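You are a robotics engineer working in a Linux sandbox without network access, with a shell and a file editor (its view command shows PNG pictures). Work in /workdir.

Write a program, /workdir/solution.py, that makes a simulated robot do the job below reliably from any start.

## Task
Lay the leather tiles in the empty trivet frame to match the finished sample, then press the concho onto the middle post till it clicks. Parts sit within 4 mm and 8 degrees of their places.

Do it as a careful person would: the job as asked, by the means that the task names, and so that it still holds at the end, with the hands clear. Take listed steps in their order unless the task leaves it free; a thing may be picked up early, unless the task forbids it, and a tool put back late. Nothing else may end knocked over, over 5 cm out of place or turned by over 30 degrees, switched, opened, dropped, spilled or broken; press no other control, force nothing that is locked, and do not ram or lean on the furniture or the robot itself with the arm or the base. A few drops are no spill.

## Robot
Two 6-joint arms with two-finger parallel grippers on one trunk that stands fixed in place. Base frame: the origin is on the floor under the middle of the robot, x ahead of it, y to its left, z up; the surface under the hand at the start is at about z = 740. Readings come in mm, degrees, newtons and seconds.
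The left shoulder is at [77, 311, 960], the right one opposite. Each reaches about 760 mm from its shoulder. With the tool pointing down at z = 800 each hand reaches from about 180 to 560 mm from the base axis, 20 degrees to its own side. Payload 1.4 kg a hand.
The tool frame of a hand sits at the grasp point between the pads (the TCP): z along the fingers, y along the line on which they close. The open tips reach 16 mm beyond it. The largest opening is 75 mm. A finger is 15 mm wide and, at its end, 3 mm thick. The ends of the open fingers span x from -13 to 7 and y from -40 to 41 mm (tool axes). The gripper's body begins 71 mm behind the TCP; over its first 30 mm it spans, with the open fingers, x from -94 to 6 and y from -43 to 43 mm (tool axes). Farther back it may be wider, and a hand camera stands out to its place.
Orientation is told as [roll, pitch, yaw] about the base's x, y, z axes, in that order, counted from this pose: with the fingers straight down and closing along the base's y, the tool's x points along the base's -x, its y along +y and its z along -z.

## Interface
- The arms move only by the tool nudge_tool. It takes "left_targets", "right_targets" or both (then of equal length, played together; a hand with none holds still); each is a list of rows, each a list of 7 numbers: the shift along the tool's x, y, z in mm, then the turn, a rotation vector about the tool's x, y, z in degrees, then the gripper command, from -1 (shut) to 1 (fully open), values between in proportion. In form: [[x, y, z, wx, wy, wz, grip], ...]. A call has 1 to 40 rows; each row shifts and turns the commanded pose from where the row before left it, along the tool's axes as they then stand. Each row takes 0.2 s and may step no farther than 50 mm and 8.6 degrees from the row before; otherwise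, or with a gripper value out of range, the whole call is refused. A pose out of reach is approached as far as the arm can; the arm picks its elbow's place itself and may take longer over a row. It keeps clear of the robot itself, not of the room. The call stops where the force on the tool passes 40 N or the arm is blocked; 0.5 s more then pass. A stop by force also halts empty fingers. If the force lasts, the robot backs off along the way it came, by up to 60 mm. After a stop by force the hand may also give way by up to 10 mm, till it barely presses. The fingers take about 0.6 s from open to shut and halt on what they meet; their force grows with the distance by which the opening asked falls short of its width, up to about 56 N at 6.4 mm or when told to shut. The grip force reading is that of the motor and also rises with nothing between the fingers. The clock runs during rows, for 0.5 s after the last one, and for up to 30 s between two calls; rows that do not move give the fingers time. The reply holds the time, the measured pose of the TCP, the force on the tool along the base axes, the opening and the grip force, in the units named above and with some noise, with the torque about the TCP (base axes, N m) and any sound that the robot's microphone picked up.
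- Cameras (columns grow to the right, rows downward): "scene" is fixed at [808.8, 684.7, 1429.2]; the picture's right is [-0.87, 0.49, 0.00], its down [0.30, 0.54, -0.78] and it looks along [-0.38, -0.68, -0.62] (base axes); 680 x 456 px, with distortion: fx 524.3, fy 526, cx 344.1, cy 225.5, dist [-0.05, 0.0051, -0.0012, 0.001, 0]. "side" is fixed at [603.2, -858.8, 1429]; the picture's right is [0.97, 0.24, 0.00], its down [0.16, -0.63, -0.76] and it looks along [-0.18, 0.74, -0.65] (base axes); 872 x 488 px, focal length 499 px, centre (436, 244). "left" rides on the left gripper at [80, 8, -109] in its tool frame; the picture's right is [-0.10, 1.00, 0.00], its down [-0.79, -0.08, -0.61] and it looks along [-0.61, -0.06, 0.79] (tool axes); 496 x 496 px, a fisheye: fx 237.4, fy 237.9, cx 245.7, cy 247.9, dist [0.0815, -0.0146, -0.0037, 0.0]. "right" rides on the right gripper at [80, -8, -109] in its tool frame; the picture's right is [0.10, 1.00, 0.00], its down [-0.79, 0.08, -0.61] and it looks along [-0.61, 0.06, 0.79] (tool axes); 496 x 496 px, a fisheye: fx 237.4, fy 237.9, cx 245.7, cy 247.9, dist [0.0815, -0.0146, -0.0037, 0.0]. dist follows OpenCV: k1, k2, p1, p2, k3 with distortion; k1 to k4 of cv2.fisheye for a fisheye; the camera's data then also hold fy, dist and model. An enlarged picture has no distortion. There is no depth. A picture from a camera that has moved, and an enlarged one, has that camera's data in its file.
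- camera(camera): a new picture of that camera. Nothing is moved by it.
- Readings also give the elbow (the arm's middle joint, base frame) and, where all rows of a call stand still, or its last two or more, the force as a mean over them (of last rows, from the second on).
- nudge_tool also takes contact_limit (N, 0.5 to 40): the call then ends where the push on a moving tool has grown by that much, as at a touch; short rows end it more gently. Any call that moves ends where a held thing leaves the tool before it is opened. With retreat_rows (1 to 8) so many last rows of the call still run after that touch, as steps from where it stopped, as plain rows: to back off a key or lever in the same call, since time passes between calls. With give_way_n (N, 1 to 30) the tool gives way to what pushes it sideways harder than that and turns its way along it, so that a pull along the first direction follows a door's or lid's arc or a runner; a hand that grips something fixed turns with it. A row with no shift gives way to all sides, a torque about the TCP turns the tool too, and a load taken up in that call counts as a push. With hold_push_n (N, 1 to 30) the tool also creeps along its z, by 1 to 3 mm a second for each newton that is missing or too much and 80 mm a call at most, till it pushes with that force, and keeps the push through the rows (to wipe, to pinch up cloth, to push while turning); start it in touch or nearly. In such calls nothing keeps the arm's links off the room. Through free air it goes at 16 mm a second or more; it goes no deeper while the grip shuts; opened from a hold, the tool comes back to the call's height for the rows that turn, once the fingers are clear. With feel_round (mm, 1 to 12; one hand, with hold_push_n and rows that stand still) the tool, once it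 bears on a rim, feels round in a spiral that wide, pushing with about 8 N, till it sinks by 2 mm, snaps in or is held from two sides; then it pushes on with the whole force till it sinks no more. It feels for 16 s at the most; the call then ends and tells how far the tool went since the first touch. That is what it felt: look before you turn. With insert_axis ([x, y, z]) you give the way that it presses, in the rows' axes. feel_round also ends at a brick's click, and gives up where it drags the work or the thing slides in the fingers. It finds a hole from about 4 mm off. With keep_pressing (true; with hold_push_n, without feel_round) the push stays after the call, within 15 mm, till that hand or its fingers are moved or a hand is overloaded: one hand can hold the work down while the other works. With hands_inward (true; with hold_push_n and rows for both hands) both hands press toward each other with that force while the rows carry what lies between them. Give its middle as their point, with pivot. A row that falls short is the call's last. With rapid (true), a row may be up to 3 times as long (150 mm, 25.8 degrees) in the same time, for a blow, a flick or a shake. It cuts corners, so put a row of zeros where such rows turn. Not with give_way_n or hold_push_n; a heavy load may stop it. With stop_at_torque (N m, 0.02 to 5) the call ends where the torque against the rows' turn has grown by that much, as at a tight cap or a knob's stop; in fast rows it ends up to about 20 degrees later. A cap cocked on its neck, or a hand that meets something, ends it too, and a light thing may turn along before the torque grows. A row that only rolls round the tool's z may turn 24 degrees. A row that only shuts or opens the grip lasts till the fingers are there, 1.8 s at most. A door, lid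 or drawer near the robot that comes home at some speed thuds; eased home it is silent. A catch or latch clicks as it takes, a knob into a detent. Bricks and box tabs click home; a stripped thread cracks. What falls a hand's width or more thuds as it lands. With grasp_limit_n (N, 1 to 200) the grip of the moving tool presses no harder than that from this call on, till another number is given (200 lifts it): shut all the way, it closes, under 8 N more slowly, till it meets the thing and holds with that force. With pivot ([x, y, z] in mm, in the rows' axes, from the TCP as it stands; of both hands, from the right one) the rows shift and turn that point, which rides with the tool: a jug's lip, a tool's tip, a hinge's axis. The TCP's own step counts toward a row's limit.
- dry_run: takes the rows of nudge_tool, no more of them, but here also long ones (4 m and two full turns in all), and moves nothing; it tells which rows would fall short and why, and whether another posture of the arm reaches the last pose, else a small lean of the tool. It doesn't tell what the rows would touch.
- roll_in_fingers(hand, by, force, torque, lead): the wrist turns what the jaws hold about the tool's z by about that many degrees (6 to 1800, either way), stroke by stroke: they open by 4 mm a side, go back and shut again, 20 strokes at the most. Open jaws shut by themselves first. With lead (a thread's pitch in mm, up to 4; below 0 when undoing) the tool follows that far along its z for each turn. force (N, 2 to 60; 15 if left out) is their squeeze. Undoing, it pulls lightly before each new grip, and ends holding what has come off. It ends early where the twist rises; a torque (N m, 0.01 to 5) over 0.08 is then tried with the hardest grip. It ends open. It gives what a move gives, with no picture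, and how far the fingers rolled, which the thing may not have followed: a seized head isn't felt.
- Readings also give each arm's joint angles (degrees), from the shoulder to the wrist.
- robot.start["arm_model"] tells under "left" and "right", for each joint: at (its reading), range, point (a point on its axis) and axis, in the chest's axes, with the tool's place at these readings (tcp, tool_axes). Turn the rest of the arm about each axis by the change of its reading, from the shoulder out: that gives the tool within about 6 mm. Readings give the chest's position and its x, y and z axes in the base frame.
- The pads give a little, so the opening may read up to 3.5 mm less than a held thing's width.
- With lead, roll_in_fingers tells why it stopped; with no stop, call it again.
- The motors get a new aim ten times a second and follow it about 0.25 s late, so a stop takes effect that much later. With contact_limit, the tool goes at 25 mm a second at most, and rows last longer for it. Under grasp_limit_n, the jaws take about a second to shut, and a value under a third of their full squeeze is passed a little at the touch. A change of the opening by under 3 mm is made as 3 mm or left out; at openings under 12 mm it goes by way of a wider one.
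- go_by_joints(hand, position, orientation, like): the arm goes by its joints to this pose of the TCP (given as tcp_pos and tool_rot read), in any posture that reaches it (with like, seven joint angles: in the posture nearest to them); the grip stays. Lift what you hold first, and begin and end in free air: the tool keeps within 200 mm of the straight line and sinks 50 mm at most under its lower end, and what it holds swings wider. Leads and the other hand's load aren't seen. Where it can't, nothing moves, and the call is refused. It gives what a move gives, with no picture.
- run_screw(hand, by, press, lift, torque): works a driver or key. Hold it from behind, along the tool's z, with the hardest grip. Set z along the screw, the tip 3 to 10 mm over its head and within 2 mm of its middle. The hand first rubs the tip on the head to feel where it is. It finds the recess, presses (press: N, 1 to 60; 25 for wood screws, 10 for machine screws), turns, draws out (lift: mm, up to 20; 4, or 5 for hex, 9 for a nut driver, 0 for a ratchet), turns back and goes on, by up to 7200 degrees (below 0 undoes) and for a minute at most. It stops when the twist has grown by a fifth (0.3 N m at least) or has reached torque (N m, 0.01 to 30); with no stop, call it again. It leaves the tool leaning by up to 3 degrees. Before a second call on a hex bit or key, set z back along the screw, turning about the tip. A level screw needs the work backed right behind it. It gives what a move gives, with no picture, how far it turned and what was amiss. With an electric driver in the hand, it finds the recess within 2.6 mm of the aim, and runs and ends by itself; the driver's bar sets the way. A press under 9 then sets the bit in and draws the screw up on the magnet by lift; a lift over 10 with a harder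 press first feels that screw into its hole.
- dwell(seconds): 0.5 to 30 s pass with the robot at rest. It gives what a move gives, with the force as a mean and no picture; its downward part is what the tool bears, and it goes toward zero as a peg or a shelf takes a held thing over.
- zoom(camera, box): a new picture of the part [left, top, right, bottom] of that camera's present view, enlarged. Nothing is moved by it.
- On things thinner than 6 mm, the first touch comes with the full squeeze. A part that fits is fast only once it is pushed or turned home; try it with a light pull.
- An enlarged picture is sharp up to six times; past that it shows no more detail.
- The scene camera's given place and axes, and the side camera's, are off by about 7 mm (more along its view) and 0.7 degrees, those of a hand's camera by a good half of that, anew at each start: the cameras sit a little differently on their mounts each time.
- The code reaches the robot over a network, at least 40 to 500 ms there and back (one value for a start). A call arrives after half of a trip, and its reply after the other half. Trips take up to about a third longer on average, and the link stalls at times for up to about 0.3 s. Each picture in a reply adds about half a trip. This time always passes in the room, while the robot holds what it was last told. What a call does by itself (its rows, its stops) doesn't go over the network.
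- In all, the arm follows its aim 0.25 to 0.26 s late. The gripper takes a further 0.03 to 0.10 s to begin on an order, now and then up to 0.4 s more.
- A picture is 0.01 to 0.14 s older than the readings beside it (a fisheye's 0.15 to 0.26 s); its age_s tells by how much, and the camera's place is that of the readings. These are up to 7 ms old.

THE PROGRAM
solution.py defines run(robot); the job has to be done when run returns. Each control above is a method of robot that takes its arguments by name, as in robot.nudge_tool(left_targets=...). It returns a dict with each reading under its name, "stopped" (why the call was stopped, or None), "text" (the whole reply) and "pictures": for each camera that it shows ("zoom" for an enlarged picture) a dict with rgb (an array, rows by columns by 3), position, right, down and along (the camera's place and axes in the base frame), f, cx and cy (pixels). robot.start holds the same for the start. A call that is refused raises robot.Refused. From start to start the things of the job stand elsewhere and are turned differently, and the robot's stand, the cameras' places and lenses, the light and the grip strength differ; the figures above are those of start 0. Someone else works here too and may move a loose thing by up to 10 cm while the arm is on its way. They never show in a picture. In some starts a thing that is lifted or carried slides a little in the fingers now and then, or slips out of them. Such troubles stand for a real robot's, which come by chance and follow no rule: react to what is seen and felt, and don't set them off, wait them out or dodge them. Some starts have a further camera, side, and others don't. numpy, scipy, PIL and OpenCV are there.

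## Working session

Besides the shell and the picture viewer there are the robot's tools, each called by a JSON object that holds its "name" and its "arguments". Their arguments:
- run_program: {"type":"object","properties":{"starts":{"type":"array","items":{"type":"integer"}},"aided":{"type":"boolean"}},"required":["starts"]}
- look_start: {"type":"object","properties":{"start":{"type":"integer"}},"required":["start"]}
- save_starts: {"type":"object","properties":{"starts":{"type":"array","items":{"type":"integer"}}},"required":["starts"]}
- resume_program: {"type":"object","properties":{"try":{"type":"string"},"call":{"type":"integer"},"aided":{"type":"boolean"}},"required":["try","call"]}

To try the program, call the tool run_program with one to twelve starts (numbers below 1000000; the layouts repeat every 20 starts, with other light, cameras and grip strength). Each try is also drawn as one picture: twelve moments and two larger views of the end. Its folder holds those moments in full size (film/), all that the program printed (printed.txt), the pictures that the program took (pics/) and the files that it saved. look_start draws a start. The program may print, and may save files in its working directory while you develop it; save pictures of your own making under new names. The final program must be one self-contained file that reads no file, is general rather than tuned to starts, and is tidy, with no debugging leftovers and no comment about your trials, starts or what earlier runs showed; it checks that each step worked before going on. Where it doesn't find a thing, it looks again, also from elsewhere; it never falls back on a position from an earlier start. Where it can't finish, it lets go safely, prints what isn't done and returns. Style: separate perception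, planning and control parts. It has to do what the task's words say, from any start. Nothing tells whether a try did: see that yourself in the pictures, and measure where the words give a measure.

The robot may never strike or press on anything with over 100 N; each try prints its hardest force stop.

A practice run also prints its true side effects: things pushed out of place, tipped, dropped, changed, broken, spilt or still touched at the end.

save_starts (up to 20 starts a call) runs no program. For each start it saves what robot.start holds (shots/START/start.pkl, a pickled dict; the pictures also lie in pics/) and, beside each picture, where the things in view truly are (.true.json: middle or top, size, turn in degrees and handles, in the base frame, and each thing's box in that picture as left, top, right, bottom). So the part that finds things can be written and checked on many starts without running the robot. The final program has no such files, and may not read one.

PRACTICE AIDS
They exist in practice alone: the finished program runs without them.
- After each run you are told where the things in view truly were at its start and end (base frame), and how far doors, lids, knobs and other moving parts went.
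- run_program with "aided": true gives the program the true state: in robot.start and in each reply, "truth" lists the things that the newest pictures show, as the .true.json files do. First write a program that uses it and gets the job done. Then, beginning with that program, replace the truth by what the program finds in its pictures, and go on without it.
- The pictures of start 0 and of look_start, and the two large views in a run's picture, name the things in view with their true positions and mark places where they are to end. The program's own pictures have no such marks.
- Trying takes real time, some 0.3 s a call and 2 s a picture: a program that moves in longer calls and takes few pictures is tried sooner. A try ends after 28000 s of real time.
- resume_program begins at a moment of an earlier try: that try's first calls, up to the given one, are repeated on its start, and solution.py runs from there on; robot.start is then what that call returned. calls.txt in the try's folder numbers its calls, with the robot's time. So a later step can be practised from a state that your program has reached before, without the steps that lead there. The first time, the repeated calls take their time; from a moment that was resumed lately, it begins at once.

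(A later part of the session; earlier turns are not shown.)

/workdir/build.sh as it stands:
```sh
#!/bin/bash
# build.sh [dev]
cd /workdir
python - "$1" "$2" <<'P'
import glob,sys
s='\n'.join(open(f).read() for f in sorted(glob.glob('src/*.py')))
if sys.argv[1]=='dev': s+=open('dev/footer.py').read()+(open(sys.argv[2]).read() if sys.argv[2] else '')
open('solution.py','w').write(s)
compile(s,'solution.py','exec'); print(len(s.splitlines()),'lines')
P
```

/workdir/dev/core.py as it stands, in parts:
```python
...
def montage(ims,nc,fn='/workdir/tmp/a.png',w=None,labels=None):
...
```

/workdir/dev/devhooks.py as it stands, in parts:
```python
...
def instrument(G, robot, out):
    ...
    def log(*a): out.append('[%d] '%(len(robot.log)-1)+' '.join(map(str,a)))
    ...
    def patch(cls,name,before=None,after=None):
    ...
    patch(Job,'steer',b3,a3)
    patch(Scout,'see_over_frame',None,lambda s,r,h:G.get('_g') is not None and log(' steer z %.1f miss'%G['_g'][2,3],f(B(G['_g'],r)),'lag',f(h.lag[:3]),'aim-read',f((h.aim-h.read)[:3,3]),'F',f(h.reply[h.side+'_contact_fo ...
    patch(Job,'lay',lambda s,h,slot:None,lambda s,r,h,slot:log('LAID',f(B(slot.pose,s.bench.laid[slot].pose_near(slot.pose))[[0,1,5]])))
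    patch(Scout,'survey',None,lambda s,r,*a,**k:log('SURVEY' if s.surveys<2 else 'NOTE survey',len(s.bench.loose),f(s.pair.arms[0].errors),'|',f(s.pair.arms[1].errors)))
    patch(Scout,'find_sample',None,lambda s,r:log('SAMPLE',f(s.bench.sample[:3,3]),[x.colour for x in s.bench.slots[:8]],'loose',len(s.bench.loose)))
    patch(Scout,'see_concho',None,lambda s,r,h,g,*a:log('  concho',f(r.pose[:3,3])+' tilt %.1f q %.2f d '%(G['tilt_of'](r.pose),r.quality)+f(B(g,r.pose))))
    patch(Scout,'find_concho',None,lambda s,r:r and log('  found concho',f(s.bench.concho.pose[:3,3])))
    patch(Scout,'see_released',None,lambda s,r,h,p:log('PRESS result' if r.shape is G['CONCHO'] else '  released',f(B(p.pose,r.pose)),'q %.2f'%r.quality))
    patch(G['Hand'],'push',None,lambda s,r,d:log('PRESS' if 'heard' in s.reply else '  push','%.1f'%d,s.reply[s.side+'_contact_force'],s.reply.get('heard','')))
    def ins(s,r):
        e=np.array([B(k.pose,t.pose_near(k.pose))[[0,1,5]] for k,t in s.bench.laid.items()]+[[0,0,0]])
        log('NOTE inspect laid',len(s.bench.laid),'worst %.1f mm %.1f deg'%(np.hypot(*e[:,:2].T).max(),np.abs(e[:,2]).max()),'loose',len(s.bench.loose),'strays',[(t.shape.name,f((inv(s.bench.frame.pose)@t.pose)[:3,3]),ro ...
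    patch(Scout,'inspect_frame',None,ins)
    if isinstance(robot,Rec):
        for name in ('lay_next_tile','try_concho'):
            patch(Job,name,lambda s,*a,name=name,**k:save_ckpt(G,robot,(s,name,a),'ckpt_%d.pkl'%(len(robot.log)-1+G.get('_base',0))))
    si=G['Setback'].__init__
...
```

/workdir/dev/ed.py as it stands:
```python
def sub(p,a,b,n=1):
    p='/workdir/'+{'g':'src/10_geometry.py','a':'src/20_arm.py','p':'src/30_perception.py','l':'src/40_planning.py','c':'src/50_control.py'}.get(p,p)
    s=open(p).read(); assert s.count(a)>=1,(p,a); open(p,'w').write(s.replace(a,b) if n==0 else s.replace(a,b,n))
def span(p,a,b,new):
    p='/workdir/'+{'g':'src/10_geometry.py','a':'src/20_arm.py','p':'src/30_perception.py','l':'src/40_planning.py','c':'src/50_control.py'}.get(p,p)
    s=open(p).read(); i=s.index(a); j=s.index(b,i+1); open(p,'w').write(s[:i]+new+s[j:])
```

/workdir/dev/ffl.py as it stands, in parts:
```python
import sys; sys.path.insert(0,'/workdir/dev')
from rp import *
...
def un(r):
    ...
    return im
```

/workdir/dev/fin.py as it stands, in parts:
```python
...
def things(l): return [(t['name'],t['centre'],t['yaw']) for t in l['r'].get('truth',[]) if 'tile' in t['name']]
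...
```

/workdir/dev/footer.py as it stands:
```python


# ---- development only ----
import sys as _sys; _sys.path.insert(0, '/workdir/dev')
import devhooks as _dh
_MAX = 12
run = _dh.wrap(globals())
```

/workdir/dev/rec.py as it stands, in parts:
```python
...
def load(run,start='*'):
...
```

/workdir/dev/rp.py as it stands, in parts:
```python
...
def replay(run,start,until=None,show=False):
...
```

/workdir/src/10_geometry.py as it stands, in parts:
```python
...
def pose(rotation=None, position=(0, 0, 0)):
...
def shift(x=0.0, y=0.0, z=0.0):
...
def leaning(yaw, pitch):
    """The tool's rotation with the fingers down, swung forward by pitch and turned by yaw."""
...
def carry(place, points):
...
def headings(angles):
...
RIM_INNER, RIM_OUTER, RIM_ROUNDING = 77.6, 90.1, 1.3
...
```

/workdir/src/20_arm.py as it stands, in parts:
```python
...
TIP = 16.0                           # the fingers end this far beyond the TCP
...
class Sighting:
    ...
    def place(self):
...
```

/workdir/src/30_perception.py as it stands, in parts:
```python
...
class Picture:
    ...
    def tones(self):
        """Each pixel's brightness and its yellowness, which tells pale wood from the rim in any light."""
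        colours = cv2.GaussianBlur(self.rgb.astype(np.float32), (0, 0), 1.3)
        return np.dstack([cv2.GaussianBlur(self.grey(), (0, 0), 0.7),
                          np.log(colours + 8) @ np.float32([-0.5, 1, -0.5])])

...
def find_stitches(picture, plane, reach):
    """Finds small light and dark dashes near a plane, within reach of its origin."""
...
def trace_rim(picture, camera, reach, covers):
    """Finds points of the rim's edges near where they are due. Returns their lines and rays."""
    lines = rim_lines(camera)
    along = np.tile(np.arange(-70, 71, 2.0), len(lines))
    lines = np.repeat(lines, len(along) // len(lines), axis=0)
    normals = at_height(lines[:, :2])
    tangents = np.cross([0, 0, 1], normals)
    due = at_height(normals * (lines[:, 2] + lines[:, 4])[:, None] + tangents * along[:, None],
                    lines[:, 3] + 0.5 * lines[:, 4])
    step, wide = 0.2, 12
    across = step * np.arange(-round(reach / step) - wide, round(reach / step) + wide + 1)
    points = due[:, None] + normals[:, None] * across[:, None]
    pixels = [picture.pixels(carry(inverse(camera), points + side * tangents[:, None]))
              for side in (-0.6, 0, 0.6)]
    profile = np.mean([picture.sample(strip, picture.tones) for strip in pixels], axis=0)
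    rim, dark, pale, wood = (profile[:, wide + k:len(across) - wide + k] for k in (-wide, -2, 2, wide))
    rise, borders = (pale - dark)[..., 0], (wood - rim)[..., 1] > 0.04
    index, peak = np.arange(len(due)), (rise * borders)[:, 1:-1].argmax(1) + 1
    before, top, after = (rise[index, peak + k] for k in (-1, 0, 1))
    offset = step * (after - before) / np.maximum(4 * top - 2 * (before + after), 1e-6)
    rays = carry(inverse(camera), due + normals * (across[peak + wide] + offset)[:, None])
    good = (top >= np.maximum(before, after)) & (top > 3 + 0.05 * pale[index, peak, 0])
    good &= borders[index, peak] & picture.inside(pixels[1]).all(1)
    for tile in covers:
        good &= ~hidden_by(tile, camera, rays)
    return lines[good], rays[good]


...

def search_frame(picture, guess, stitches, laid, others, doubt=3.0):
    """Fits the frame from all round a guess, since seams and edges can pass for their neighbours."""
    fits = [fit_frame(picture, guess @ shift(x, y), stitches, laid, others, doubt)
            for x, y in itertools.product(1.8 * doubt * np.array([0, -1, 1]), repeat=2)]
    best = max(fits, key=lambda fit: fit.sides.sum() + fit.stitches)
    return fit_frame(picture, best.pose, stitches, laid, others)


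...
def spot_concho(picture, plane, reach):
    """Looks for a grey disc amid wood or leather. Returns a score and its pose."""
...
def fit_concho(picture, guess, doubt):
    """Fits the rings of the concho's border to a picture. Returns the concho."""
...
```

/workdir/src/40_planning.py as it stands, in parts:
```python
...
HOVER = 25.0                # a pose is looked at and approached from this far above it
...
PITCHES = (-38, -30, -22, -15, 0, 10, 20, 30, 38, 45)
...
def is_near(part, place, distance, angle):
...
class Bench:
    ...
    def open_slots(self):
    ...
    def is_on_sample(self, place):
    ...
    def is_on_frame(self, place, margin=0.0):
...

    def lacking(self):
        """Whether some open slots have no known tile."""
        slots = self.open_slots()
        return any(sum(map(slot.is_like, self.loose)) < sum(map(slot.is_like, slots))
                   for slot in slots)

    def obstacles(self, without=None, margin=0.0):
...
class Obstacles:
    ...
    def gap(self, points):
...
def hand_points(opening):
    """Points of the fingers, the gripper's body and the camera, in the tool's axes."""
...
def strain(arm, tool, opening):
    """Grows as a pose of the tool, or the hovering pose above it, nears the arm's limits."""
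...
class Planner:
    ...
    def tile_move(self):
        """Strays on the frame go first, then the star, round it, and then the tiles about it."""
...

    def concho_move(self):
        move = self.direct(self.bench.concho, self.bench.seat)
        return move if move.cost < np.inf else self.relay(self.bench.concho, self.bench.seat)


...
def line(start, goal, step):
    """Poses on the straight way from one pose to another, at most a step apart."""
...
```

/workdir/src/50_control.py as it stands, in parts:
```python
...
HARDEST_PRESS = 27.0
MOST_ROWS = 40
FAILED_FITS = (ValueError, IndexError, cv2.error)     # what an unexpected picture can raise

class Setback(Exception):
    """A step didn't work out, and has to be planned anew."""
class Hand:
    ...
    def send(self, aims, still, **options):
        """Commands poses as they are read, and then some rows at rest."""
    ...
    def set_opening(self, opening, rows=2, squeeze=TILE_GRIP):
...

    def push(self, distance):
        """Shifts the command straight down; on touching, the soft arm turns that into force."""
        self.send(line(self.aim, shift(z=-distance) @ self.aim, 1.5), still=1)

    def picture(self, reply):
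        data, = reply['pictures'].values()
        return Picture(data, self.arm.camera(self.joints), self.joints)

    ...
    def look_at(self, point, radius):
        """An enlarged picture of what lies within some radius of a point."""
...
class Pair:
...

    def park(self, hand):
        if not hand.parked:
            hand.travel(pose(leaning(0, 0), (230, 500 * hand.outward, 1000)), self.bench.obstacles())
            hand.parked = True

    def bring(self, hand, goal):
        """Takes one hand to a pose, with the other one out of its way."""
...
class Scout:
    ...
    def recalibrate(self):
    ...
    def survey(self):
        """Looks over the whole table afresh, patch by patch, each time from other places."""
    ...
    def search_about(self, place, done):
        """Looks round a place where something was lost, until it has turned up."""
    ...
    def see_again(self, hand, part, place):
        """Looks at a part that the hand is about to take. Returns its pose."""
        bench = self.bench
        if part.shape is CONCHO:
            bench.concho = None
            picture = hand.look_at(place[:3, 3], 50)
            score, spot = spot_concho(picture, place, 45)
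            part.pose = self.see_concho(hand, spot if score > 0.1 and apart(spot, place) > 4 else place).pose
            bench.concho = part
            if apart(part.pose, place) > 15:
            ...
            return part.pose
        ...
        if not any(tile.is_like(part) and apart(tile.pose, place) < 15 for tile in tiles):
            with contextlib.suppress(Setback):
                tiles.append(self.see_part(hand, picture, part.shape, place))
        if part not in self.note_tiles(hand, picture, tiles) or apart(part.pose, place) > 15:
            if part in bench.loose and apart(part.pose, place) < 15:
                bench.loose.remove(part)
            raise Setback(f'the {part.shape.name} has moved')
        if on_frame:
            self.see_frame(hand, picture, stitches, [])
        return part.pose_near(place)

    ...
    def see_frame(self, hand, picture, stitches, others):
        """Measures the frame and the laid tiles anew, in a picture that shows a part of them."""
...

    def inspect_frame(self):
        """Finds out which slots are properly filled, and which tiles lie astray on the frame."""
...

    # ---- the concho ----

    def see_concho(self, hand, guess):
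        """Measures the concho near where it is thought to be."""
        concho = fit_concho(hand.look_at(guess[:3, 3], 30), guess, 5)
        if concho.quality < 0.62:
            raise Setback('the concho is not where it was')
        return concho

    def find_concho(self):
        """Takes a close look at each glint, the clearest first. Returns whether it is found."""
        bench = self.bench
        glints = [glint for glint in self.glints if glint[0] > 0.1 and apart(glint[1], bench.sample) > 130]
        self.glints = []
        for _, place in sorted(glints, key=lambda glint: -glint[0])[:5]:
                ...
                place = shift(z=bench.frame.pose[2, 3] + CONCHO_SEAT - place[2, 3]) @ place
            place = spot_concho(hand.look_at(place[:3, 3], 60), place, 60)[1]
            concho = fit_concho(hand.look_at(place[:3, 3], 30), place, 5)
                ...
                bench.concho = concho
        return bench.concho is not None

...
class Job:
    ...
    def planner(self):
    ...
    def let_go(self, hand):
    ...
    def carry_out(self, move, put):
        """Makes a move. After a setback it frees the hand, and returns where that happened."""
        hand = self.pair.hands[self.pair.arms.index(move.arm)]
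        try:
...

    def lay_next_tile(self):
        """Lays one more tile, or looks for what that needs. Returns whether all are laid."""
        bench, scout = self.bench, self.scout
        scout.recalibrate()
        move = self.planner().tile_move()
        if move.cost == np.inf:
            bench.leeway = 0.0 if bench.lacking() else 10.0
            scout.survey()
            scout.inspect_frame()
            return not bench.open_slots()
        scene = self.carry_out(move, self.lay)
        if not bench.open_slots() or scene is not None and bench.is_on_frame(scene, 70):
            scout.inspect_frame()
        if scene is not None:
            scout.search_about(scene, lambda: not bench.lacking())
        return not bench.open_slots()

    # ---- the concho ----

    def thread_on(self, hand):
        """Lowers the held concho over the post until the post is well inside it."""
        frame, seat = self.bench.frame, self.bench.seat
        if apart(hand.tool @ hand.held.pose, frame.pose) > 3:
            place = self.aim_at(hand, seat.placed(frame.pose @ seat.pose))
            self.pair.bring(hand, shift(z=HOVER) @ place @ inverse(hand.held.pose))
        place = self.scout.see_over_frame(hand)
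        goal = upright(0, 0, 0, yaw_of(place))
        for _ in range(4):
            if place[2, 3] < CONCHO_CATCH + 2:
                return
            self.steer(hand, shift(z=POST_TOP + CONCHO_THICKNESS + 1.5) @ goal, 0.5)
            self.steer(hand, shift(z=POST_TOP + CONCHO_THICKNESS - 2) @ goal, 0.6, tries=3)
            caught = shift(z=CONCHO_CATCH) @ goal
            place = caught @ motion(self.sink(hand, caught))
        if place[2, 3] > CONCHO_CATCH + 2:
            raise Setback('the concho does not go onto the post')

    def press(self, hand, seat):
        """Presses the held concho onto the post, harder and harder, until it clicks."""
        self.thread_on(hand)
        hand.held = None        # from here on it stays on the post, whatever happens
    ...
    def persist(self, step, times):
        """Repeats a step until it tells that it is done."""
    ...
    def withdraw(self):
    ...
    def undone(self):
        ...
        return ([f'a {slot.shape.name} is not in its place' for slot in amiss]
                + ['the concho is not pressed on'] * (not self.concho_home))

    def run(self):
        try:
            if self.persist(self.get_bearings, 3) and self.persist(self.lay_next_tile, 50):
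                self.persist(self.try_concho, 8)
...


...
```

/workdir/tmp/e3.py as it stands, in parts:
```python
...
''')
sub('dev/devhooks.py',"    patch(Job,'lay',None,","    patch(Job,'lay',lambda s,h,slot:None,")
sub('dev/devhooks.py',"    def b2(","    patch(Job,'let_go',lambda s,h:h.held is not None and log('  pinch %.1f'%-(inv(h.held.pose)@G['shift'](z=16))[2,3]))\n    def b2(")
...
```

View /workdir/tmp/a.png

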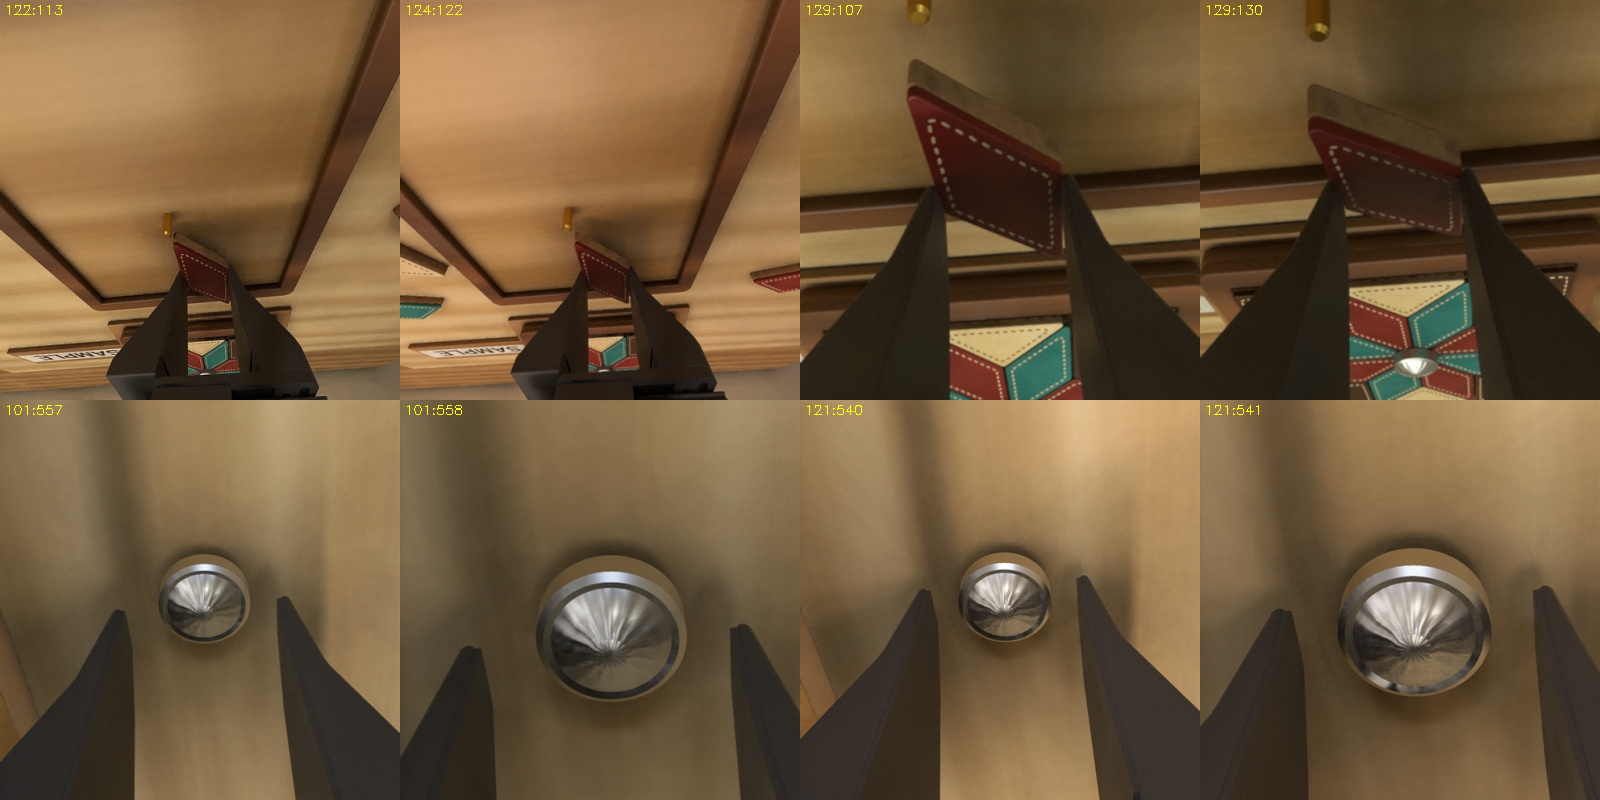

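```bash
cd /workdir && sed -n 6,14p runs/023_start129/trace.txt | cut -c1-150; cat > tmp/u6.py <<'E'
import sys; sys.path.insert(0,'/workdir/dev')
from rp import *
import core
L=load(23,129)
for i in list(range(100,106))+list(range(123,129)):
    r=L[i]['r']; print(i,L[i]['name'],r.get('left_tcp_pos'),r.get('left_tool_rot'),r.get('left_contact_force'),r.get('left_gripper_width'))
rec=[]
of=core.search_frame
def ff(picture,guess,st,laid,others,doubt=3.0):
    r=of(picture,guess,st,laid,others,doubt); i=len(core._robot.log)-1
    pk=lambda T:[(t.shape.name,t.pose.copy()) for t in T]
    if i>100: rec.append(dict(who='see_frame',pic={k:v for k,v in picture.__dict__.items() if k!='tones'},guess=guess,st=(st.rays,st.thread,st.ground),laid=pk(laid),others=pk(others),pose=r.pose,sides=r.sides,n=r.stitches,i=i,s=s))
    return r
core.search_frame=ff
for s,n in ((122,114),(124,123),(129,155)): replay(23,s,n)
pickle.dump(rec,open('tmp/ff_23.pkl','wb'))
E
python tmp/u6.py | cut -c1-150 | head -12
cat > tmp/u7.py <<'E'
import sys; sys.path.insert(0,'/workdir/dev')
from ffl import *
import core
src=open('src/30_perception.py').read()
R=pickle.load(open('tmp/ff_23.pkl','rb'))
for wide,thr,blur in ((12,0.04,1.3),(12,-1,1.3),(18,0.04,1.3),(25,0.04,1.3),(25,0.03,1.0)):
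    G=dict(core.__dict__); exec(src.replace('0.2, 12','0.2, %d'%wide).replace('> 0.04','> %f'%thr).replace('(0, 0), 1.3)\n        return np.dstack','(0, 0), %f)\n        return np.dstack'%blur),G)
    o=[]
    for r in R:
        p,st,laid,oth=un(r); p.__class__=G['Picture']; f=G['search_frame'](p,r['guess'],st,laid,oth); o.append('%d/%d(%.1f)'%(f.sides[::2].max(),f.sides[1::2].max(),(f.pose-r['guess'])[0,3]))
    print(wide,thr,blur,*o)
ims=[]
for r in R[2:3]+R[-3:]:
    p,st,laid,oth=un(r); y=p.tones[...,1]; ims+=[p.rgb,cv2.applyColorMap(np.clip((y-np.median(y))*700+170,0,255).astype(np.uint8),cv2.COLORMAP_VIRIDIS)[...,::-1]]
montage(ims,4,w=400)
E
python tmp/u7.py
```

```text
[94] TAKE left diamond red 603 169 761 pitch 20 slot 0 cost 12
[97]   tile 601.0 166.4 760.2 tilt 0.3 q 0.93 d -2.3 -2.6 -0.4 -0.2 0.0 -0.2 tips -0.5 4.3 21.7
[99]   tile 601.5 165.8 759.9 tilt 0.3 q 0.93 d 0.5 -0.6 -0.3 -0.0 -0.0 0.0 tips 0.5 -0.4 7.7
[101]   tile 601.5 165.7 760.8 tilt 0.4 q 0.93 d 0.0 -0.0 0.9 0.0 -0.0 -0.0 tips -0.5 -0.5 -5.6
[103]   tile 601.5 166.1 760.8 tilt 0.5 q 0.93 d -0.0 0.3 -0.0 -0.1 -0.1 0.0 tips 0.6 -0.5 -3.6
[104]   held w 29.8 of 30.6 F 16.7
[107]   hold change -1.1 0.3 -2.9 -0.1 0.4 0.1
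[107] SETBACK the frame is not where it was
[112]   pinch 1.0
100 nudge_tool [611.0, 163.2, 773.8] [1.2, -22.2, -25.2] [0.9, -1.0, -0.9] 45.0
101 zoom None None None None
102 nudge_tool [612.0, 163.4, 775.8] [1.3, -22.8, -25.0] [1.9, -1.1, -0.3] 45.0
103 zoom None None None None
104 nudge_tool [613.7, 163.5, 778.1] [1.3, -23.1, -25.0] [-1.3, 0.0, -0.2] 29.8
105 nudge_tool [461.3, 1.5, 809.6] [-1.6, -22.7, 2.0] [-0.2, 0.1, 0.8] 29.8
123 nudge_tool [609.0, 163.4, 786.2] [0.8, -32.6, -21.4] [-0.4, -0.5, 0.0] 44.4
124 zoom None None None None
125 nudge_tool [608.3, 162.8, 775.0] [0.8, -32.5, -21.5] [-2.1, 0.0, -1.0] 44.4
126 zoom None None None None
127 nudge_tool [608.9, 161.9, 775.5] [0.9, -32.5, -21.7] [0.5, -0.5, 0.8] 29.8
128 nudge_tool [457.1, 0.8, 808.4] [-2.1, -32.3, 2.0] [-0.3, -0.3, -0.1] 29.8
12 0.04 1.3 32/91(-0.0) 25/75(-0.6) 19/68(0.3) 27/117(3.1) 21/82(-0.1) 24/81(-1.1) 19/83(-0.6) 6/76(-1.1) 72/80(0.3) 0/52(5.4) 71/81(0.5) 0/89(5.4)
12 -1 1.3 82/126(-0.1) 79/125(-0.6) 76/125(0.0) 78/134(3.1) 78/127(0.1) 76/127(-0.9) 76/127(-0.4) 67/121(-0.5) 142/140(0.3) 56/107(-0.3) 142/139(0.5) 66/122(-0.9)
18 0.04 1.3 59/125(-0.1) 45/125(-0.6) 42/124(-0.0) 60/133(3.1) 50/126(0.2) 49/126(-0.8) 50/126(-0.4) 34/119(-0.7) 142/138(0.3) 26/91(-0.6) 142/140(0.5) 48/119(-1.0)
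25 0.04 1.3 81/124(-0.1) 73/123(-0.6) 66/122(0.0) 77/131(3.1) 67/124(0.1) 68/125(-0.8) 63/125(-0.4) 51/119(-0.5) 142/141(0.3) 42/103(-0.5) 142/140(0.5) 62/120(-0.9)
25 0.03 1.0 82/124(-0.1) 73/123(-0.6) 71/122(0.0) 77/131(3.1) 71/124(0.1) 76/125(-0.8) 70/125(-0.4) 53/119(-0.5) 142/141(0.3) 41/103(-0.6) 142/140(0.5) 61/120(-0.9)
```

View /workdir/tmp/a.png

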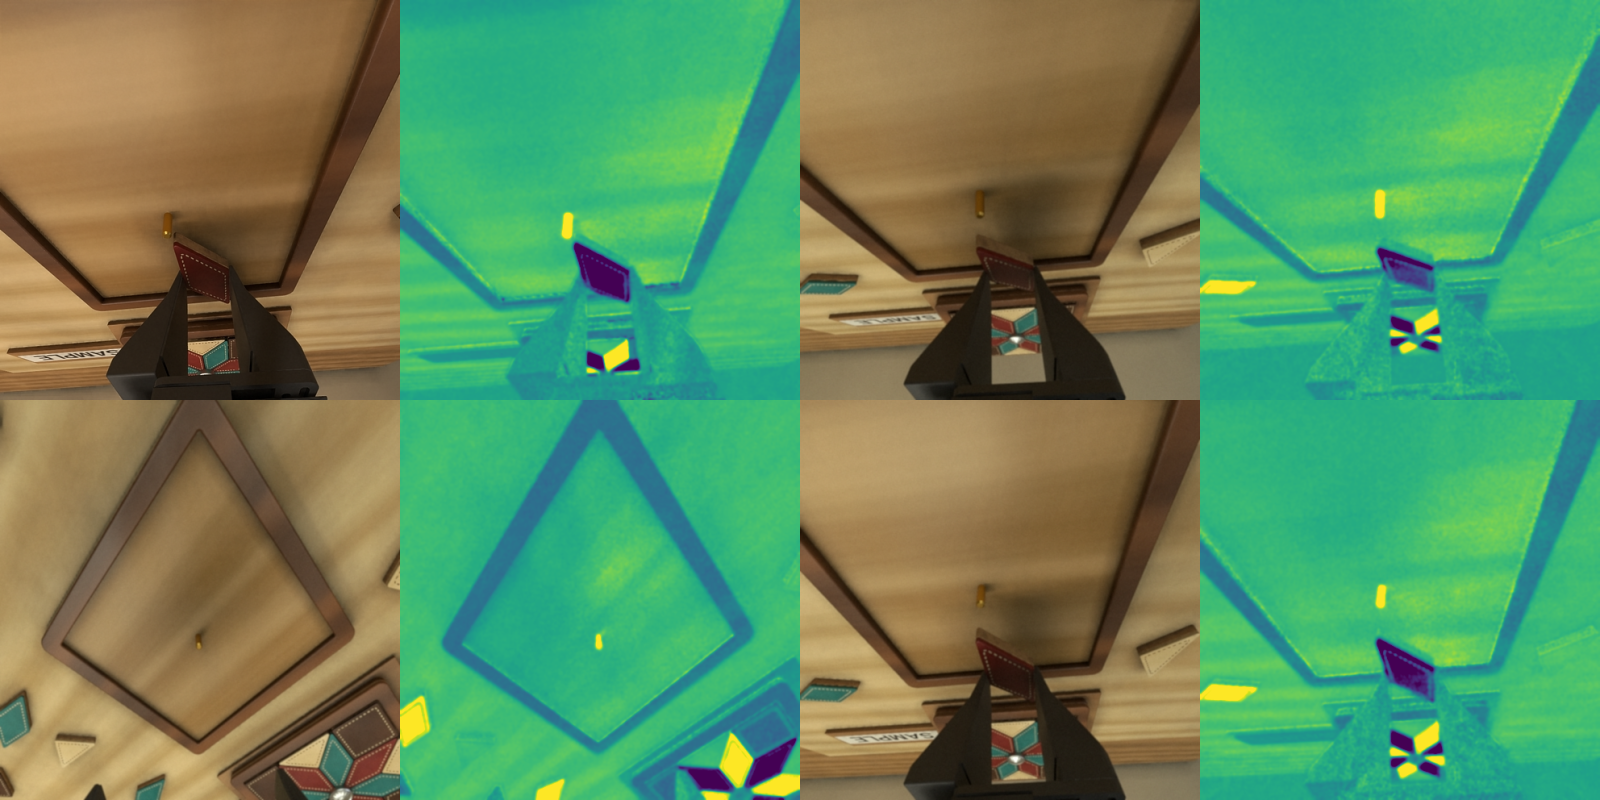

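```bash
cd /workdir && python - <<'E'
import sys; sys.path.insert(0,'dev')
from ed import *
sub('p',"step, wide = 0.2, 12","step, wide = 0.2, 25")
span('c',"            picture = hand.look_at(place[:3, 3], 50)\n","            bench.concho = part","            part.pose = self.see_concho(hand, place).pose\n")
span('c',"    def see_concho(self, hand, guess):","    def find_concho(self):",'''    def see_concho(self, hand, guess):
        """Measures the concho where it is thought to be, or else where a wider picture shows it."""
        concho = fit_concho(hand.look_at(guess[:3, 3], 30), guess, 5)
        if concho.quality < 0.8:
            _, spot = spot_concho(hand.look_at(guess[:3, 3], 60), guess, 60)
            other = fit_concho(hand.look_at(spot[:3, 3], 32), spot, 7)
            concho = max(concho, other, key=lambda fit: fit.quality)
        if concho.quality < 0.62:
            raise Setback('the concho is not where it was')
        return concho

''')
span('c',"            place = spot_concho(hand.look_at(place[:3, 3], 60), place, 60)[1]","        return bench.concho is not None",'''            with contextlib.suppress(Setback):
                concho = self.see_concho(hand, place)
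                if concho.quality > 0.7 and not bench.is_on_sample(concho.pose):
                    bench.concho = concho
''')
E
sed -i 's/^R=.*/R=[r for s in sys.argv[1:] for r in pickle.load(open(f"tmp\/ff_{s}.pkl","rb")) if not (s=="22_101" and r["laid"])]/' tmp/u4.py
export OMP_NUM_THREADS=1; (python tmp/u4.py 22_{101,110,111,112,114} 23 > tmp/o1.txt & python tmp/u4.py 22_{115,116,117,118,119} > tmp/o2.txt; wait); cat tmp/o1.txt tmp/o2.txt | cut -c1-200
```

```text
   changed 101 92 measure_frame 0 [12.27 -0.09  0.37] [ 71  67  71 139] 0 [142  67  70 142] 0
   changed 101 117 see_frame 0 [13.1  -0.24 -0.18] [ 55 105   0  60] 0 [106 105  78  69] 0
   changed 110 95 measure_frame 0 [ -0.17 -12.33   0.25] [139  71  68  64] 0 [142 111  69 140] 0
   changed 112 504 see_frame 14 [-6.48 -0.09 -0.02] [ 0  0  0 59] 133 [ 3  0 47 48] 351
   changed 112 508 see_frame 14 [-6.46 -0.15 -0.07] [ 0  0  0 60] 134 [ 3  0 48 50] 358
   changed 114 84 measure_frame 0 [-0.04 12.32  0.22] [139  71  65  71] 0 [142 142  68 126] 0
   changed 129 130 see_frame 0 [-5.95 -0.01  0.03] [ 0 52  0 44] 0 [ 42 103   0  56] 0
   changed 129 154 see_frame 0 [-6.32 -0.03  0.05] [ 0 89  0 48] 0 [ 60 120   0  96] 0
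75 [8 0] median [0.01 0.  ]
   changed 116 92 measure_frame 0 [12.28  0.24  0.43] [ 71  65  71 134] 0 [142  70  70 140] 0
   changed 116 128 measure_frame 0 [12.72  0.07  0.01] [ 71 139   0  80] 0 [142 142  62  81] 0
84 [2 0] median [0.01 0.  ]
```

```bash
cd /workdir && cat > tmp/u8.py <<'E'
import sys,re; sys.path.insert(0,'/workdir/dev')
from fin import *
from rec import load
for s in sys.argv[2:]:
    L=load(int(sys.argv[1]),s); T=open(f'runs/{int(sys.argv[1]):03d}_start{s}/trace.txt').read()
    C=np.mean([t[1] for t in things(max(L[-8:],key=lambda l:len(things(l))))],0); c=np.array([min((375,425,475),key=lambda x:abs(x-C[0])),round((C[1]+5)/10)*10-5])
    print(s); last={}
    for m in re.finditer(r'\[(\d+)\] LAID(.*)',T):
        for name,p,yaw in things(L[int(m[1])]):
            q=np.array(p[:2])-c
            if 'diamond' in name and np.hypot(*q)<55 and p[2]<764:
                k=int(np.degrees(np.arctan2(q[1],q[0]))%360//45); u=headings([22.5+45*k,112.5+45*k]); last[k]=u@q-[41.57,0]
        print('  ',m[1],' '.join('%4.1f,%4.1f |'%tuple(last[k]) if k in last else ' '*11 for k in range(8)))
E
python tmp/u8.py 23 128 101 123
```

```text
128
   121  0.6,-0.1 |                                                                                    
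   144  0.6,-0.1 |  0.6, 0.1 |                                                                        
   169  0.6,-0.1 |  0.6, 0.1 | -0.3, 0.2 |                                                            
   216  0.6,-0.1 |  0.6, 0.1 |  0.2,-1.1 | -1.3,-0.6 |                                                
   248  0.6,-0.1 |  0.6, 0.1 |  0.2,-1.1 | -0.9,-1.5 | -0.7,-0.7 |                                    
   270  0.6,-0.1 |  0.6, 0.1 |  0.2,-1.1 | -0.9,-1.5 |  1.5,-0.5 | -0.3,-0.2 |                        
   301  0.6,-0.1 |  0.6, 0.1 |  0.2,-1.1 | -0.9,-1.5 |  1.5,-0.5 |  4.5,-1.5 | -0.3, 0.2 |            
   329  0.6,-0.1 |  0.6, 0.1 |  0.2,-1.1 | -0.9,-1.5 |  1.5,-0.5 |  4.5,-1.5 | -0.7,-0.7 |  0.2, 1.1 |
   360  0.2,-1.1 |  0.6, 0.1 |  0.2,-1.1 | -0.9,-1.5 |  1.5,-0.5 |  4.5,-1.5 | -0.7,-0.7 |  0.6, 0.1 |
   395  0.2,-1.1 |  0.6, 0.1 |  0.2,-1.1 | -1.6, 0.3 |  1.5,-0.5 |  4.5,-1.5 | -0.7,-0.7 |  0.6, 0.1 |
   449  0.2,-1.1 |  0.6, 0.1 |  0.2,-1.1 | -1.6, 0.3 |  1.5,-0.5 |  2.0, 1.8 | -0.3, 0.2 |  0.6, 0.1 |
   482  0.6,-0.1 |  0.6, 0.1 |  0.2,-1.1 | -1.6, 0.3 |  1.5,-0.5 |  3.2,-0.9 |  0.7,-2.4 |  1.1, 1.4 |
   513  0.6,-0.1 |  0.6, 0.1 |  0.2,-1.1 | -1.6, 0.3 |  1.5,-0.5 |  3.2,-0.9 |  0.7,-2.4 |  0.6, 0.1 |
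   535  0.6,-0.1 |  0.6, 0.1 |  0.2,-1.1 | -1.6, 0.3 |  1.5,-0.5 |  3.2,-0.9 |  0.7,-2.4 |  0.6, 0.1 |
   559  0.6,-0.1 |  0.6, 0.1 |  0.2,-1.1 | -1.6, 0.3 | -0.3, 0.2 |  3.2,-0.9 |  0.7,-2.4 |  0.6, 0.1 |
   593  0.6,-0.1 |  0.6, 0.1 |  0.2,-1.1 | -1.6, 0.3 | -0.3, 0.2 |  2.3,-1.3 | -2.2, 1.0 |  0.2, 1.1 |
101
   128  0.6,-0.1 |                                                                                    
   152  0.6,-0.1 |  0.2, 1.1 |                                                                        
   183  0.6,-0.1 |  2.3,-1.3 | -0.2,-2.0 |                                                            
   212  0.6,-0.1 |  2.3,-1.3 |  1.3,-3.7 | -0.7, 0.7 |                                                
   241  0.6,-0.1 |  2.3,-1.3 |  1.3,-3.7 |  0.6, 0.1 | -1.6,-0.3 |                                    
   265  0.6,-0.1 |  2.3,-1.3 |  1.3,-3.7 |  0.6, 0.1 | -0.7,-0.7 |  0.0,-1.2 |                        
   294  0.6,-0.1 |  2.3,-1.3 |  1.3,-3.7 |  0.6, 0.1 | -0.7,-0.7 |  0.0,-1.2 | -1.3, 0.6 |            
   327  0.6,-0.1 |  2.3,-1.3 |  1.3,-3.7 |  0.6, 0.1 | -0.7,-0.7 |  0.0,-1.2 | -0.2,-2.0 | -0.9,-1.5 |
   359  0.6,-0.1 |  0.6, 0.1 |  2.0,-1.8 |  0.6, 0.1 | -0.7,-0.7 |  0.0,-1.2 | -0.2,-2.0 | -0.9,-1.5 |
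   388  0.6,-0.1 |  0.6, 0.1 |  2.0,-1.8 |  0.2, 1.1 | -0.3, 0.2 |  1.0,-0.8 | -0.2,-2.0 | -0.9,-1.5 |
   414  0.6,-0.1 |  0.6, 0.1 |  2.0,-1.8 |  0.2, 1.1 | -0.7,-0.7 |  0.2, 1.1 |  0.6,-0.1 | -0.9,-1.5 |
   439  0.6,-0.1 |  0.6, 0.1 |  2.0,-1.8 |  0.2, 1.1 | -0.7,-0.7 |  0.2, 1.1 |  0.2,-1.1 | -0.7, 0.7 |
   463  0.6,-0.1 |  0.6, 0.1 |  2.0,-1.8 |  0.2, 1.1 | -0.7,-0.7 |  0.2, 1.1 |  0.2,-1.1 | -0.7, 0.7 |
   495  0.6,-0.1 |  0.6, 0.1 |  1.0, 0.8 |  0.2, 1.1 | -0.7,-0.7 |  0.2, 1.1 |  0.2,-1.1 | -0.7, 0.7 |
   525  0.6,-0.1 |  0.6, 0.1 |  1.0, 0.8 |  0.2, 1.1 | -0.7,-0.7 |  0.2, 1.1 |  0.2,-1.1 | -0.7, 0.7 |
   547  0.6,-0.1 |  0.6, 0.1 |  1.0, 0.8 |  0.2, 1.1 | -0.7,-0.7 | -0.3,-0.2 |  0.2,-1.1 | -0.7, 0.7 |
123
   126  1.0, 0.8 |                                                                                    
   151  3.4,-1.3 | -0.3,-0.2 |                                                                        
   184  3.4,-1.3 | -0.3,-0.2 | -1.6,-0.3 |                                                            
   223  3.4,-1.3 | -0.3,-0.2 | -1.6,-0.3 | -0.2, 2.0 |                                                
   264  3.4,-1.3 | -0.3,-0.2 | -1.6,-0.3 |  0.2, 1.1 | -0.3, 0.2 |                                    
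   294  3.4,-1.3 | -0.3,-0.2 | -1.6,-0.3 |  0.2, 1.1 | -0.3, 0.2 | -0.3,-0.2 |                        
   327  3.4,-1.3 | -0.3,-0.2 | -1.6,-0.3 |  0.2, 1.1 | -0.3, 0.2 | -0.3,-0.2 | -0.7,-0.7 |            
   362  3.4,-1.3 | -0.3,-0.2 | -1.6,-0.3 |  0.2, 1.1 | -0.3, 0.2 | -0.3,-0.2 | -0.7,-0.7 | -0.7, 0.7 |
   396  3.0,-2.2 | -0.3,-0.2 | -1.6,-0.3 |  0.2, 1.1 | -0.3, 0.2 | -0.3,-0.2 | -0.7,-0.7 | -0.7, 0.7 |
   419  3.0,-2.2 | -0.3,-0.2 | -1.6,-0.3 |  0.2, 1.1 | -0.3, 0.2 | -0.3,-0.2 | -0.7,-0.7 | -0.7, 0.7 |
   441  3.0,-2.2 | -0.3,-0.2 | -1.6,-0.3 |  0.2, 1.1 | -0.3, 0.2 | -0.3,-0.2 | -0.7,-0.7 | -0.7, 0.7 |
   466  3.0,-2.2 | -0.3,-0.2 | -1.6,-0.3 |  0.2, 1.1 | -0.3, 0.2 | -0.3,-0.2 | -0.7,-0.7 | -0.7, 0.7 |
   491  2.4,-0.9 | -0.3,-0.2 | -1.6,-0.3 |  0.2, 1.1 | -0.3, 0.2 | -0.3,-0.2 | -0.7,-0.7 | -0.3,-0.2 |
   523  2.4,-0.9 | -0.3,-0.2 | -1.3, 0.6 |  0.2, 1.1 | -0.3, 0.2 | -0.3,-0.2 | -0.7,-0.7 | -0.3,-0.2 |
   552  2.4,-0.9 | -0.3,-0.2 | -1.3, 0.6 | -0.3,-0.2 | -0.3, 0.2 | -0.3,-0.2 | -0.7,-0.7 | -0.3,-0.2 |
   580  2.4,-0.9 | -0.3,-0.2 | -1.3, 0.6 | -0.3,-0.2 | -0.3, 0.2 | -0.3,-0.2 | -0.7,-0.7 | -0.3,-0.2 |
```

```bash
cd /workdir && python - <<'E'
import sys; sys.path.insert(0,'dev')
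from ed import *
sub('l','''    def concho_move(self):''','''    def touch(self, point):
        """The arm, and the pose of its tool, that best set the shut fingertips on a point."""
        options = []
        for arm, yaw, pitch in itertools.product(self.arms, range(-60, 61, 30), PITCHES):
            tips = shift(z=3 * abs(np.sin(np.radians(pitch)))) @ pose(leaning(yaw, pitch), point)
            tool = tips @ shift(z=-TIP)
            if self.obstacles(None).gap(carry(shift(z=6) @ tool, hand_points(0))) > 0:
                options.append((strain(arm, tool, 0) + (pitch / 8) ** 2, arm, tool))
        return min(options, key=lambda option: option[0], default=(np.inf, None, None))

    def concho_move(self):''')
sub('l','''    def lacking(self):''','''    def amiss(self, distance):
        """The slots whose tiles are missing, or lie farther than some distance from their places."""
        return [slot for slot in self.slots
                if slot not in self.laid or not is_near(self.laid[slot], slot, distance, 8.0)]

    def lacking(self):''')
span('c','    def push(self, distance):','    def picture(self, reply):','''    def push(self, down, aside=(0, 0)):
        """Shifts the command by a little; on touching, the soft arm turns that into force."""
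        self.send(line(self.aim, shift(*aside, -down) @ self.aim, 1.5), still=1)

''')
sub('c','''    def inspect_frame(self):''','''    def see_laid(self, hand, tile):
        """Measures a tile that lies in the frame. Returns where it is, in the base frame."""
        frame = self.bench.frame
        picture = hand.look_at(carry(frame.pose, tile.pose[:3, 3]), 100)
        self.see_frame(hand, picture, find_stitches(picture, frame.pose, RIM_OUTER + 10), [])
        return carry(frame.pose, tile.pose[:3, 3])

    def inspect_frame(self):''')
span('c','    def lay_next_tile(self):','    # ---- the concho ----\n\n    def thread_on','''    def lay_next_tile(self):
        """Lays one more tile, or looks for what that needs."""
        bench, scout = self.bench, self.scout
        scout.recalibrate()
        move = self.planner().tile_move()
        if move.cost == np.inf:
            bench.leeway = 0.0 if bench.lacking() else 10.0
            scout.survey()
            scout.inspect_frame()
            return
        scene = self.carry_out(move, self.lay)
        if not bench.open_slots() or scene is not None and bench.is_on_frame(scene, 70):
            scout.inspect_frame()
        if scene is not None:
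            scout.search_about(scene, lambda: not bench.lacking())

    def straighten(self, slot):
        """Draws a laid tile to its place, with the shut fingertips pressing lightly on its top."""
        frame, tile = self.bench.frame, self.bench.laid[slot]
        self.failures[slot] += 1
        middle = carry(frame.pose, tile.pose[:3, 3])
        cost, arm, tool = self.planner().touch(middle)
        if cost == np.inf:
            raise Setback(f'the {tile.shape.name} is out of reach')
        hand = self.pair.hand_of(arm)
        hand.set_opening(0, rows=6)
        self.pair.bring(hand, shift(z=HOVER) @ tool)
        for height, trust in ((4, 0.6), (-DRAG_DEPTH, 0)):
            hand.move(shift(*self.scout.see_laid(hand, tile) - middle + [0, 0, height]) @ tool,
                      trust=trust)
        for _ in range(4):
            way = self.scout.see_laid(hand, tile) - carry(frame.pose, slot.pose[:3, 3])
            if np.hypot(*way[:2]) < 1:
                break
            hand.push(0.5, -way[:2])
        hand.move(shift(z=6) @ hand.tool, trust=0)
        self.let_go(hand)
        self.scout.inspect_frame()

    def work_on_tiles(self):
        """Does the next thing that the tiles need. Returns whether nothing is left to do."""
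        askew = [slot for slot in self.bench.amiss(NEAT) if self.failures[slot] < 2]
        if self.bench.open_slots():
            self.lay_next_tile()
        elif askew:
            self.straighten(askew[0])
        else:
            return True
        return False

''')
sub('c',"hand = self.pair.hands[self.pair.arms.index(move.arm)]","hand = self.pair.hand_of(move.arm)")
sub('c','''    def park(self, hand):''','''    def hand_of(self, arm):
        return self.hands[self.arms.index(arm)]

    def park(self, hand):''')
span('c',"        bench = self.bench\n        amiss = [slot","                + ['the concho","        return ([f'a {slot.shape.name} is not in its place' for slot in self.bench.amiss(TOLERANCE)]\n")
sub('c',"self.persist(self.lay_next_tile, 50)","self.persist(self.work_on_tiles, 60)")
sub('c',"MOST_ROWS = 40\n","DRAG_DEPTH = 3.0                         # aimed this far into a tile, the fingers can draw it along\nTOLERANCE, NEAT = 4.0, 2.5               # how far a tile may be off, and from where it is put right\nMOST_ROWS = 40\n")
sub('dev/devhooks.py',"lambda s,r,d:log('PRESS' if","lambda s,r,d,*a:log('PRESS' if")
sub('dev/devhooks.py',"    def ins(s,r):","""    patch(Job,'straighten',lambda s,slot:log('NOTE straighten',s.bench.slots.index(slot),f((s.bench.laid[slot].pose-slot.pose)[:2,3])))
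    patch(Scout,'see_laid',None,lambda s,r,h,t:log('  laid',h.side,f([(t.pose-k.pose)[:2,3] for k,v in s.bench.laid.items() if v is t]),'tips',f((h.tool@G['shift'](z=16))[:3,3]-r),'F',f(h.reply[h.side+'_contact_force'],0)))
    def ins(s,r):""")
E
ls runs/023_start128/ckpt* runs/023_start123/ckpt* | sort -t_ -k3 -n | tail -5; grep -n "TAKE.*concho" runs/023_start12{3,8,5}/trace.txt
cat > tmp/x1.py <<'E'
_RESUME=('023_start128',596)
NEAT=1.2
def _resume(job,name,args):
    job.persist(job.work_on_tiles,8)
    job.withdraw()
E
```

```text
runs/023_start128/ckpt_535.pkl
runs/023_start123/ckpt_552.pkl
runs/023_start128/ckpt_559.pkl
runs/023_start123/ckpt_583.pkl
runs/023_start128/ckpt_597.pkl
runs/023_start123/trace.txt:448:[583] TAKE right concho  196 -6 762 pitch -15 slot C cost 11
runs/023_start128/trace.txt:465:[597] TAKE left concho  262 42 763 pitch 0 slot C cost 3
runs/023_start125/trace.txt:455:[589] TAKE right concho  303 -107 763 pitch 0 slot C cost 3
```

```bash
cd /workdir && sed -i 's/596/597/' tmp/x1.py && ./build.sh dev tmp/x1.py
```

```text
2001 lines
```

{"name": "resume_program", "arguments": {"try": "023_start128", "call": 597, "aided": true}}

```text
start 128: the program ran to its end; ended at 1148 s after 121 calls; force stops 0; side effects: none; picture: runs/024_start128/film.png
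truly, at the start (base frame, mm): leather diamond tile middle [378.0, 201.0, 754.0], turned -24.0 degrees; leather diamond tile middle [374.0, -103.0, 754.0], turned -75.0 degrees; leather diamond tile middle [592.0, -314.0, 754.0], turned 87.0 degrees; leather diamond tile middle [424.0, 312.0, 754.0], turned 95.0 degrees; leather diamond tile middle [338.0, 429.0, 754.0], turned 149.0 degrees; leather diamond tile middle [282.0, -25.0, 754.0], turned -84.0 degrees; leather diamond tile middle [477.0, 210.0, 754.0], turned -147.0 degrees; leather diamond tile middle [265.0, -255.0, 754.0], turned -84.0 degrees; leather triangle tile middle [481.0, 406.0, 754.0], turned -2.0 degrees; leather triangle tile middle [580.0, 195.0, 754.0], turned 3.0 degrees; leather triangle tile middle [499.0, -116.0, 754.0], turned -30.0 degrees; leather triangle tile middle [493.0, -336.0, 754.0], turned -51.0 degrees; leather square tile middle [572.0, 337.0, 754.0], turned -136.0 degrees; leather square tile middle [265.0, 230.0, 754.0], turned -46.0 degrees; leather square tile middle [265.0, -140.0, 754.0], turned -45.0 degrees; leather square tile middle [431.0, -216.0, 754.0], turned -32.0 degrees
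truly, at the end (base frame, mm): leather diamond tile middle [464.0, 61.0, 762.0], turned 22.0 degrees; leather diamond tile middle [408.0, 5.0, 762.0], turned 68.0 degrees; leather diamond tile middle [440.0, 7.0, 762.0], turned 111.0 degrees; leather diamond tile middle [441.0, 83.0, 762.0], turned 67.0 degrees; leather diamond tile middle [410.0, 83.0, 762.0], turned 113.0 degrees; leather diamond tile middle [464.0, 29.0, 762.0], turned -24.0 degrees; leather diamond tile middle [387.0, 29.0, 762.0], turned -157.0 degrees; leather diamond tile middle [387.0, 60.0, 762.0], turned 158.0 degrees; leather triangle tile middle [425.0, 106.0, 762.0], turned 90.0 degrees; leather triangle tile middle [363.0, 45.0, 762.0], turned 180.0 degrees; leather triangle tile middle [486.0, 45.0, 762.0], turned 0.0 degrees; leather triangle tile middle [424.0, -17.0, 762.0], turned -91.0 degrees; leather square tile middle [370.0, 98.0, 762.0], turned -135.0 degrees; leather square tile middle [480.0, 98.0, 762.0], turned -45.0 degrees; leather square tile middle [370.0, -9.0, 762.0], turned -45.0 degrees; leather square tile middle [478.0, -10.0, 762.0], turned 45.0 degrees
calls 122 real 155 s
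```

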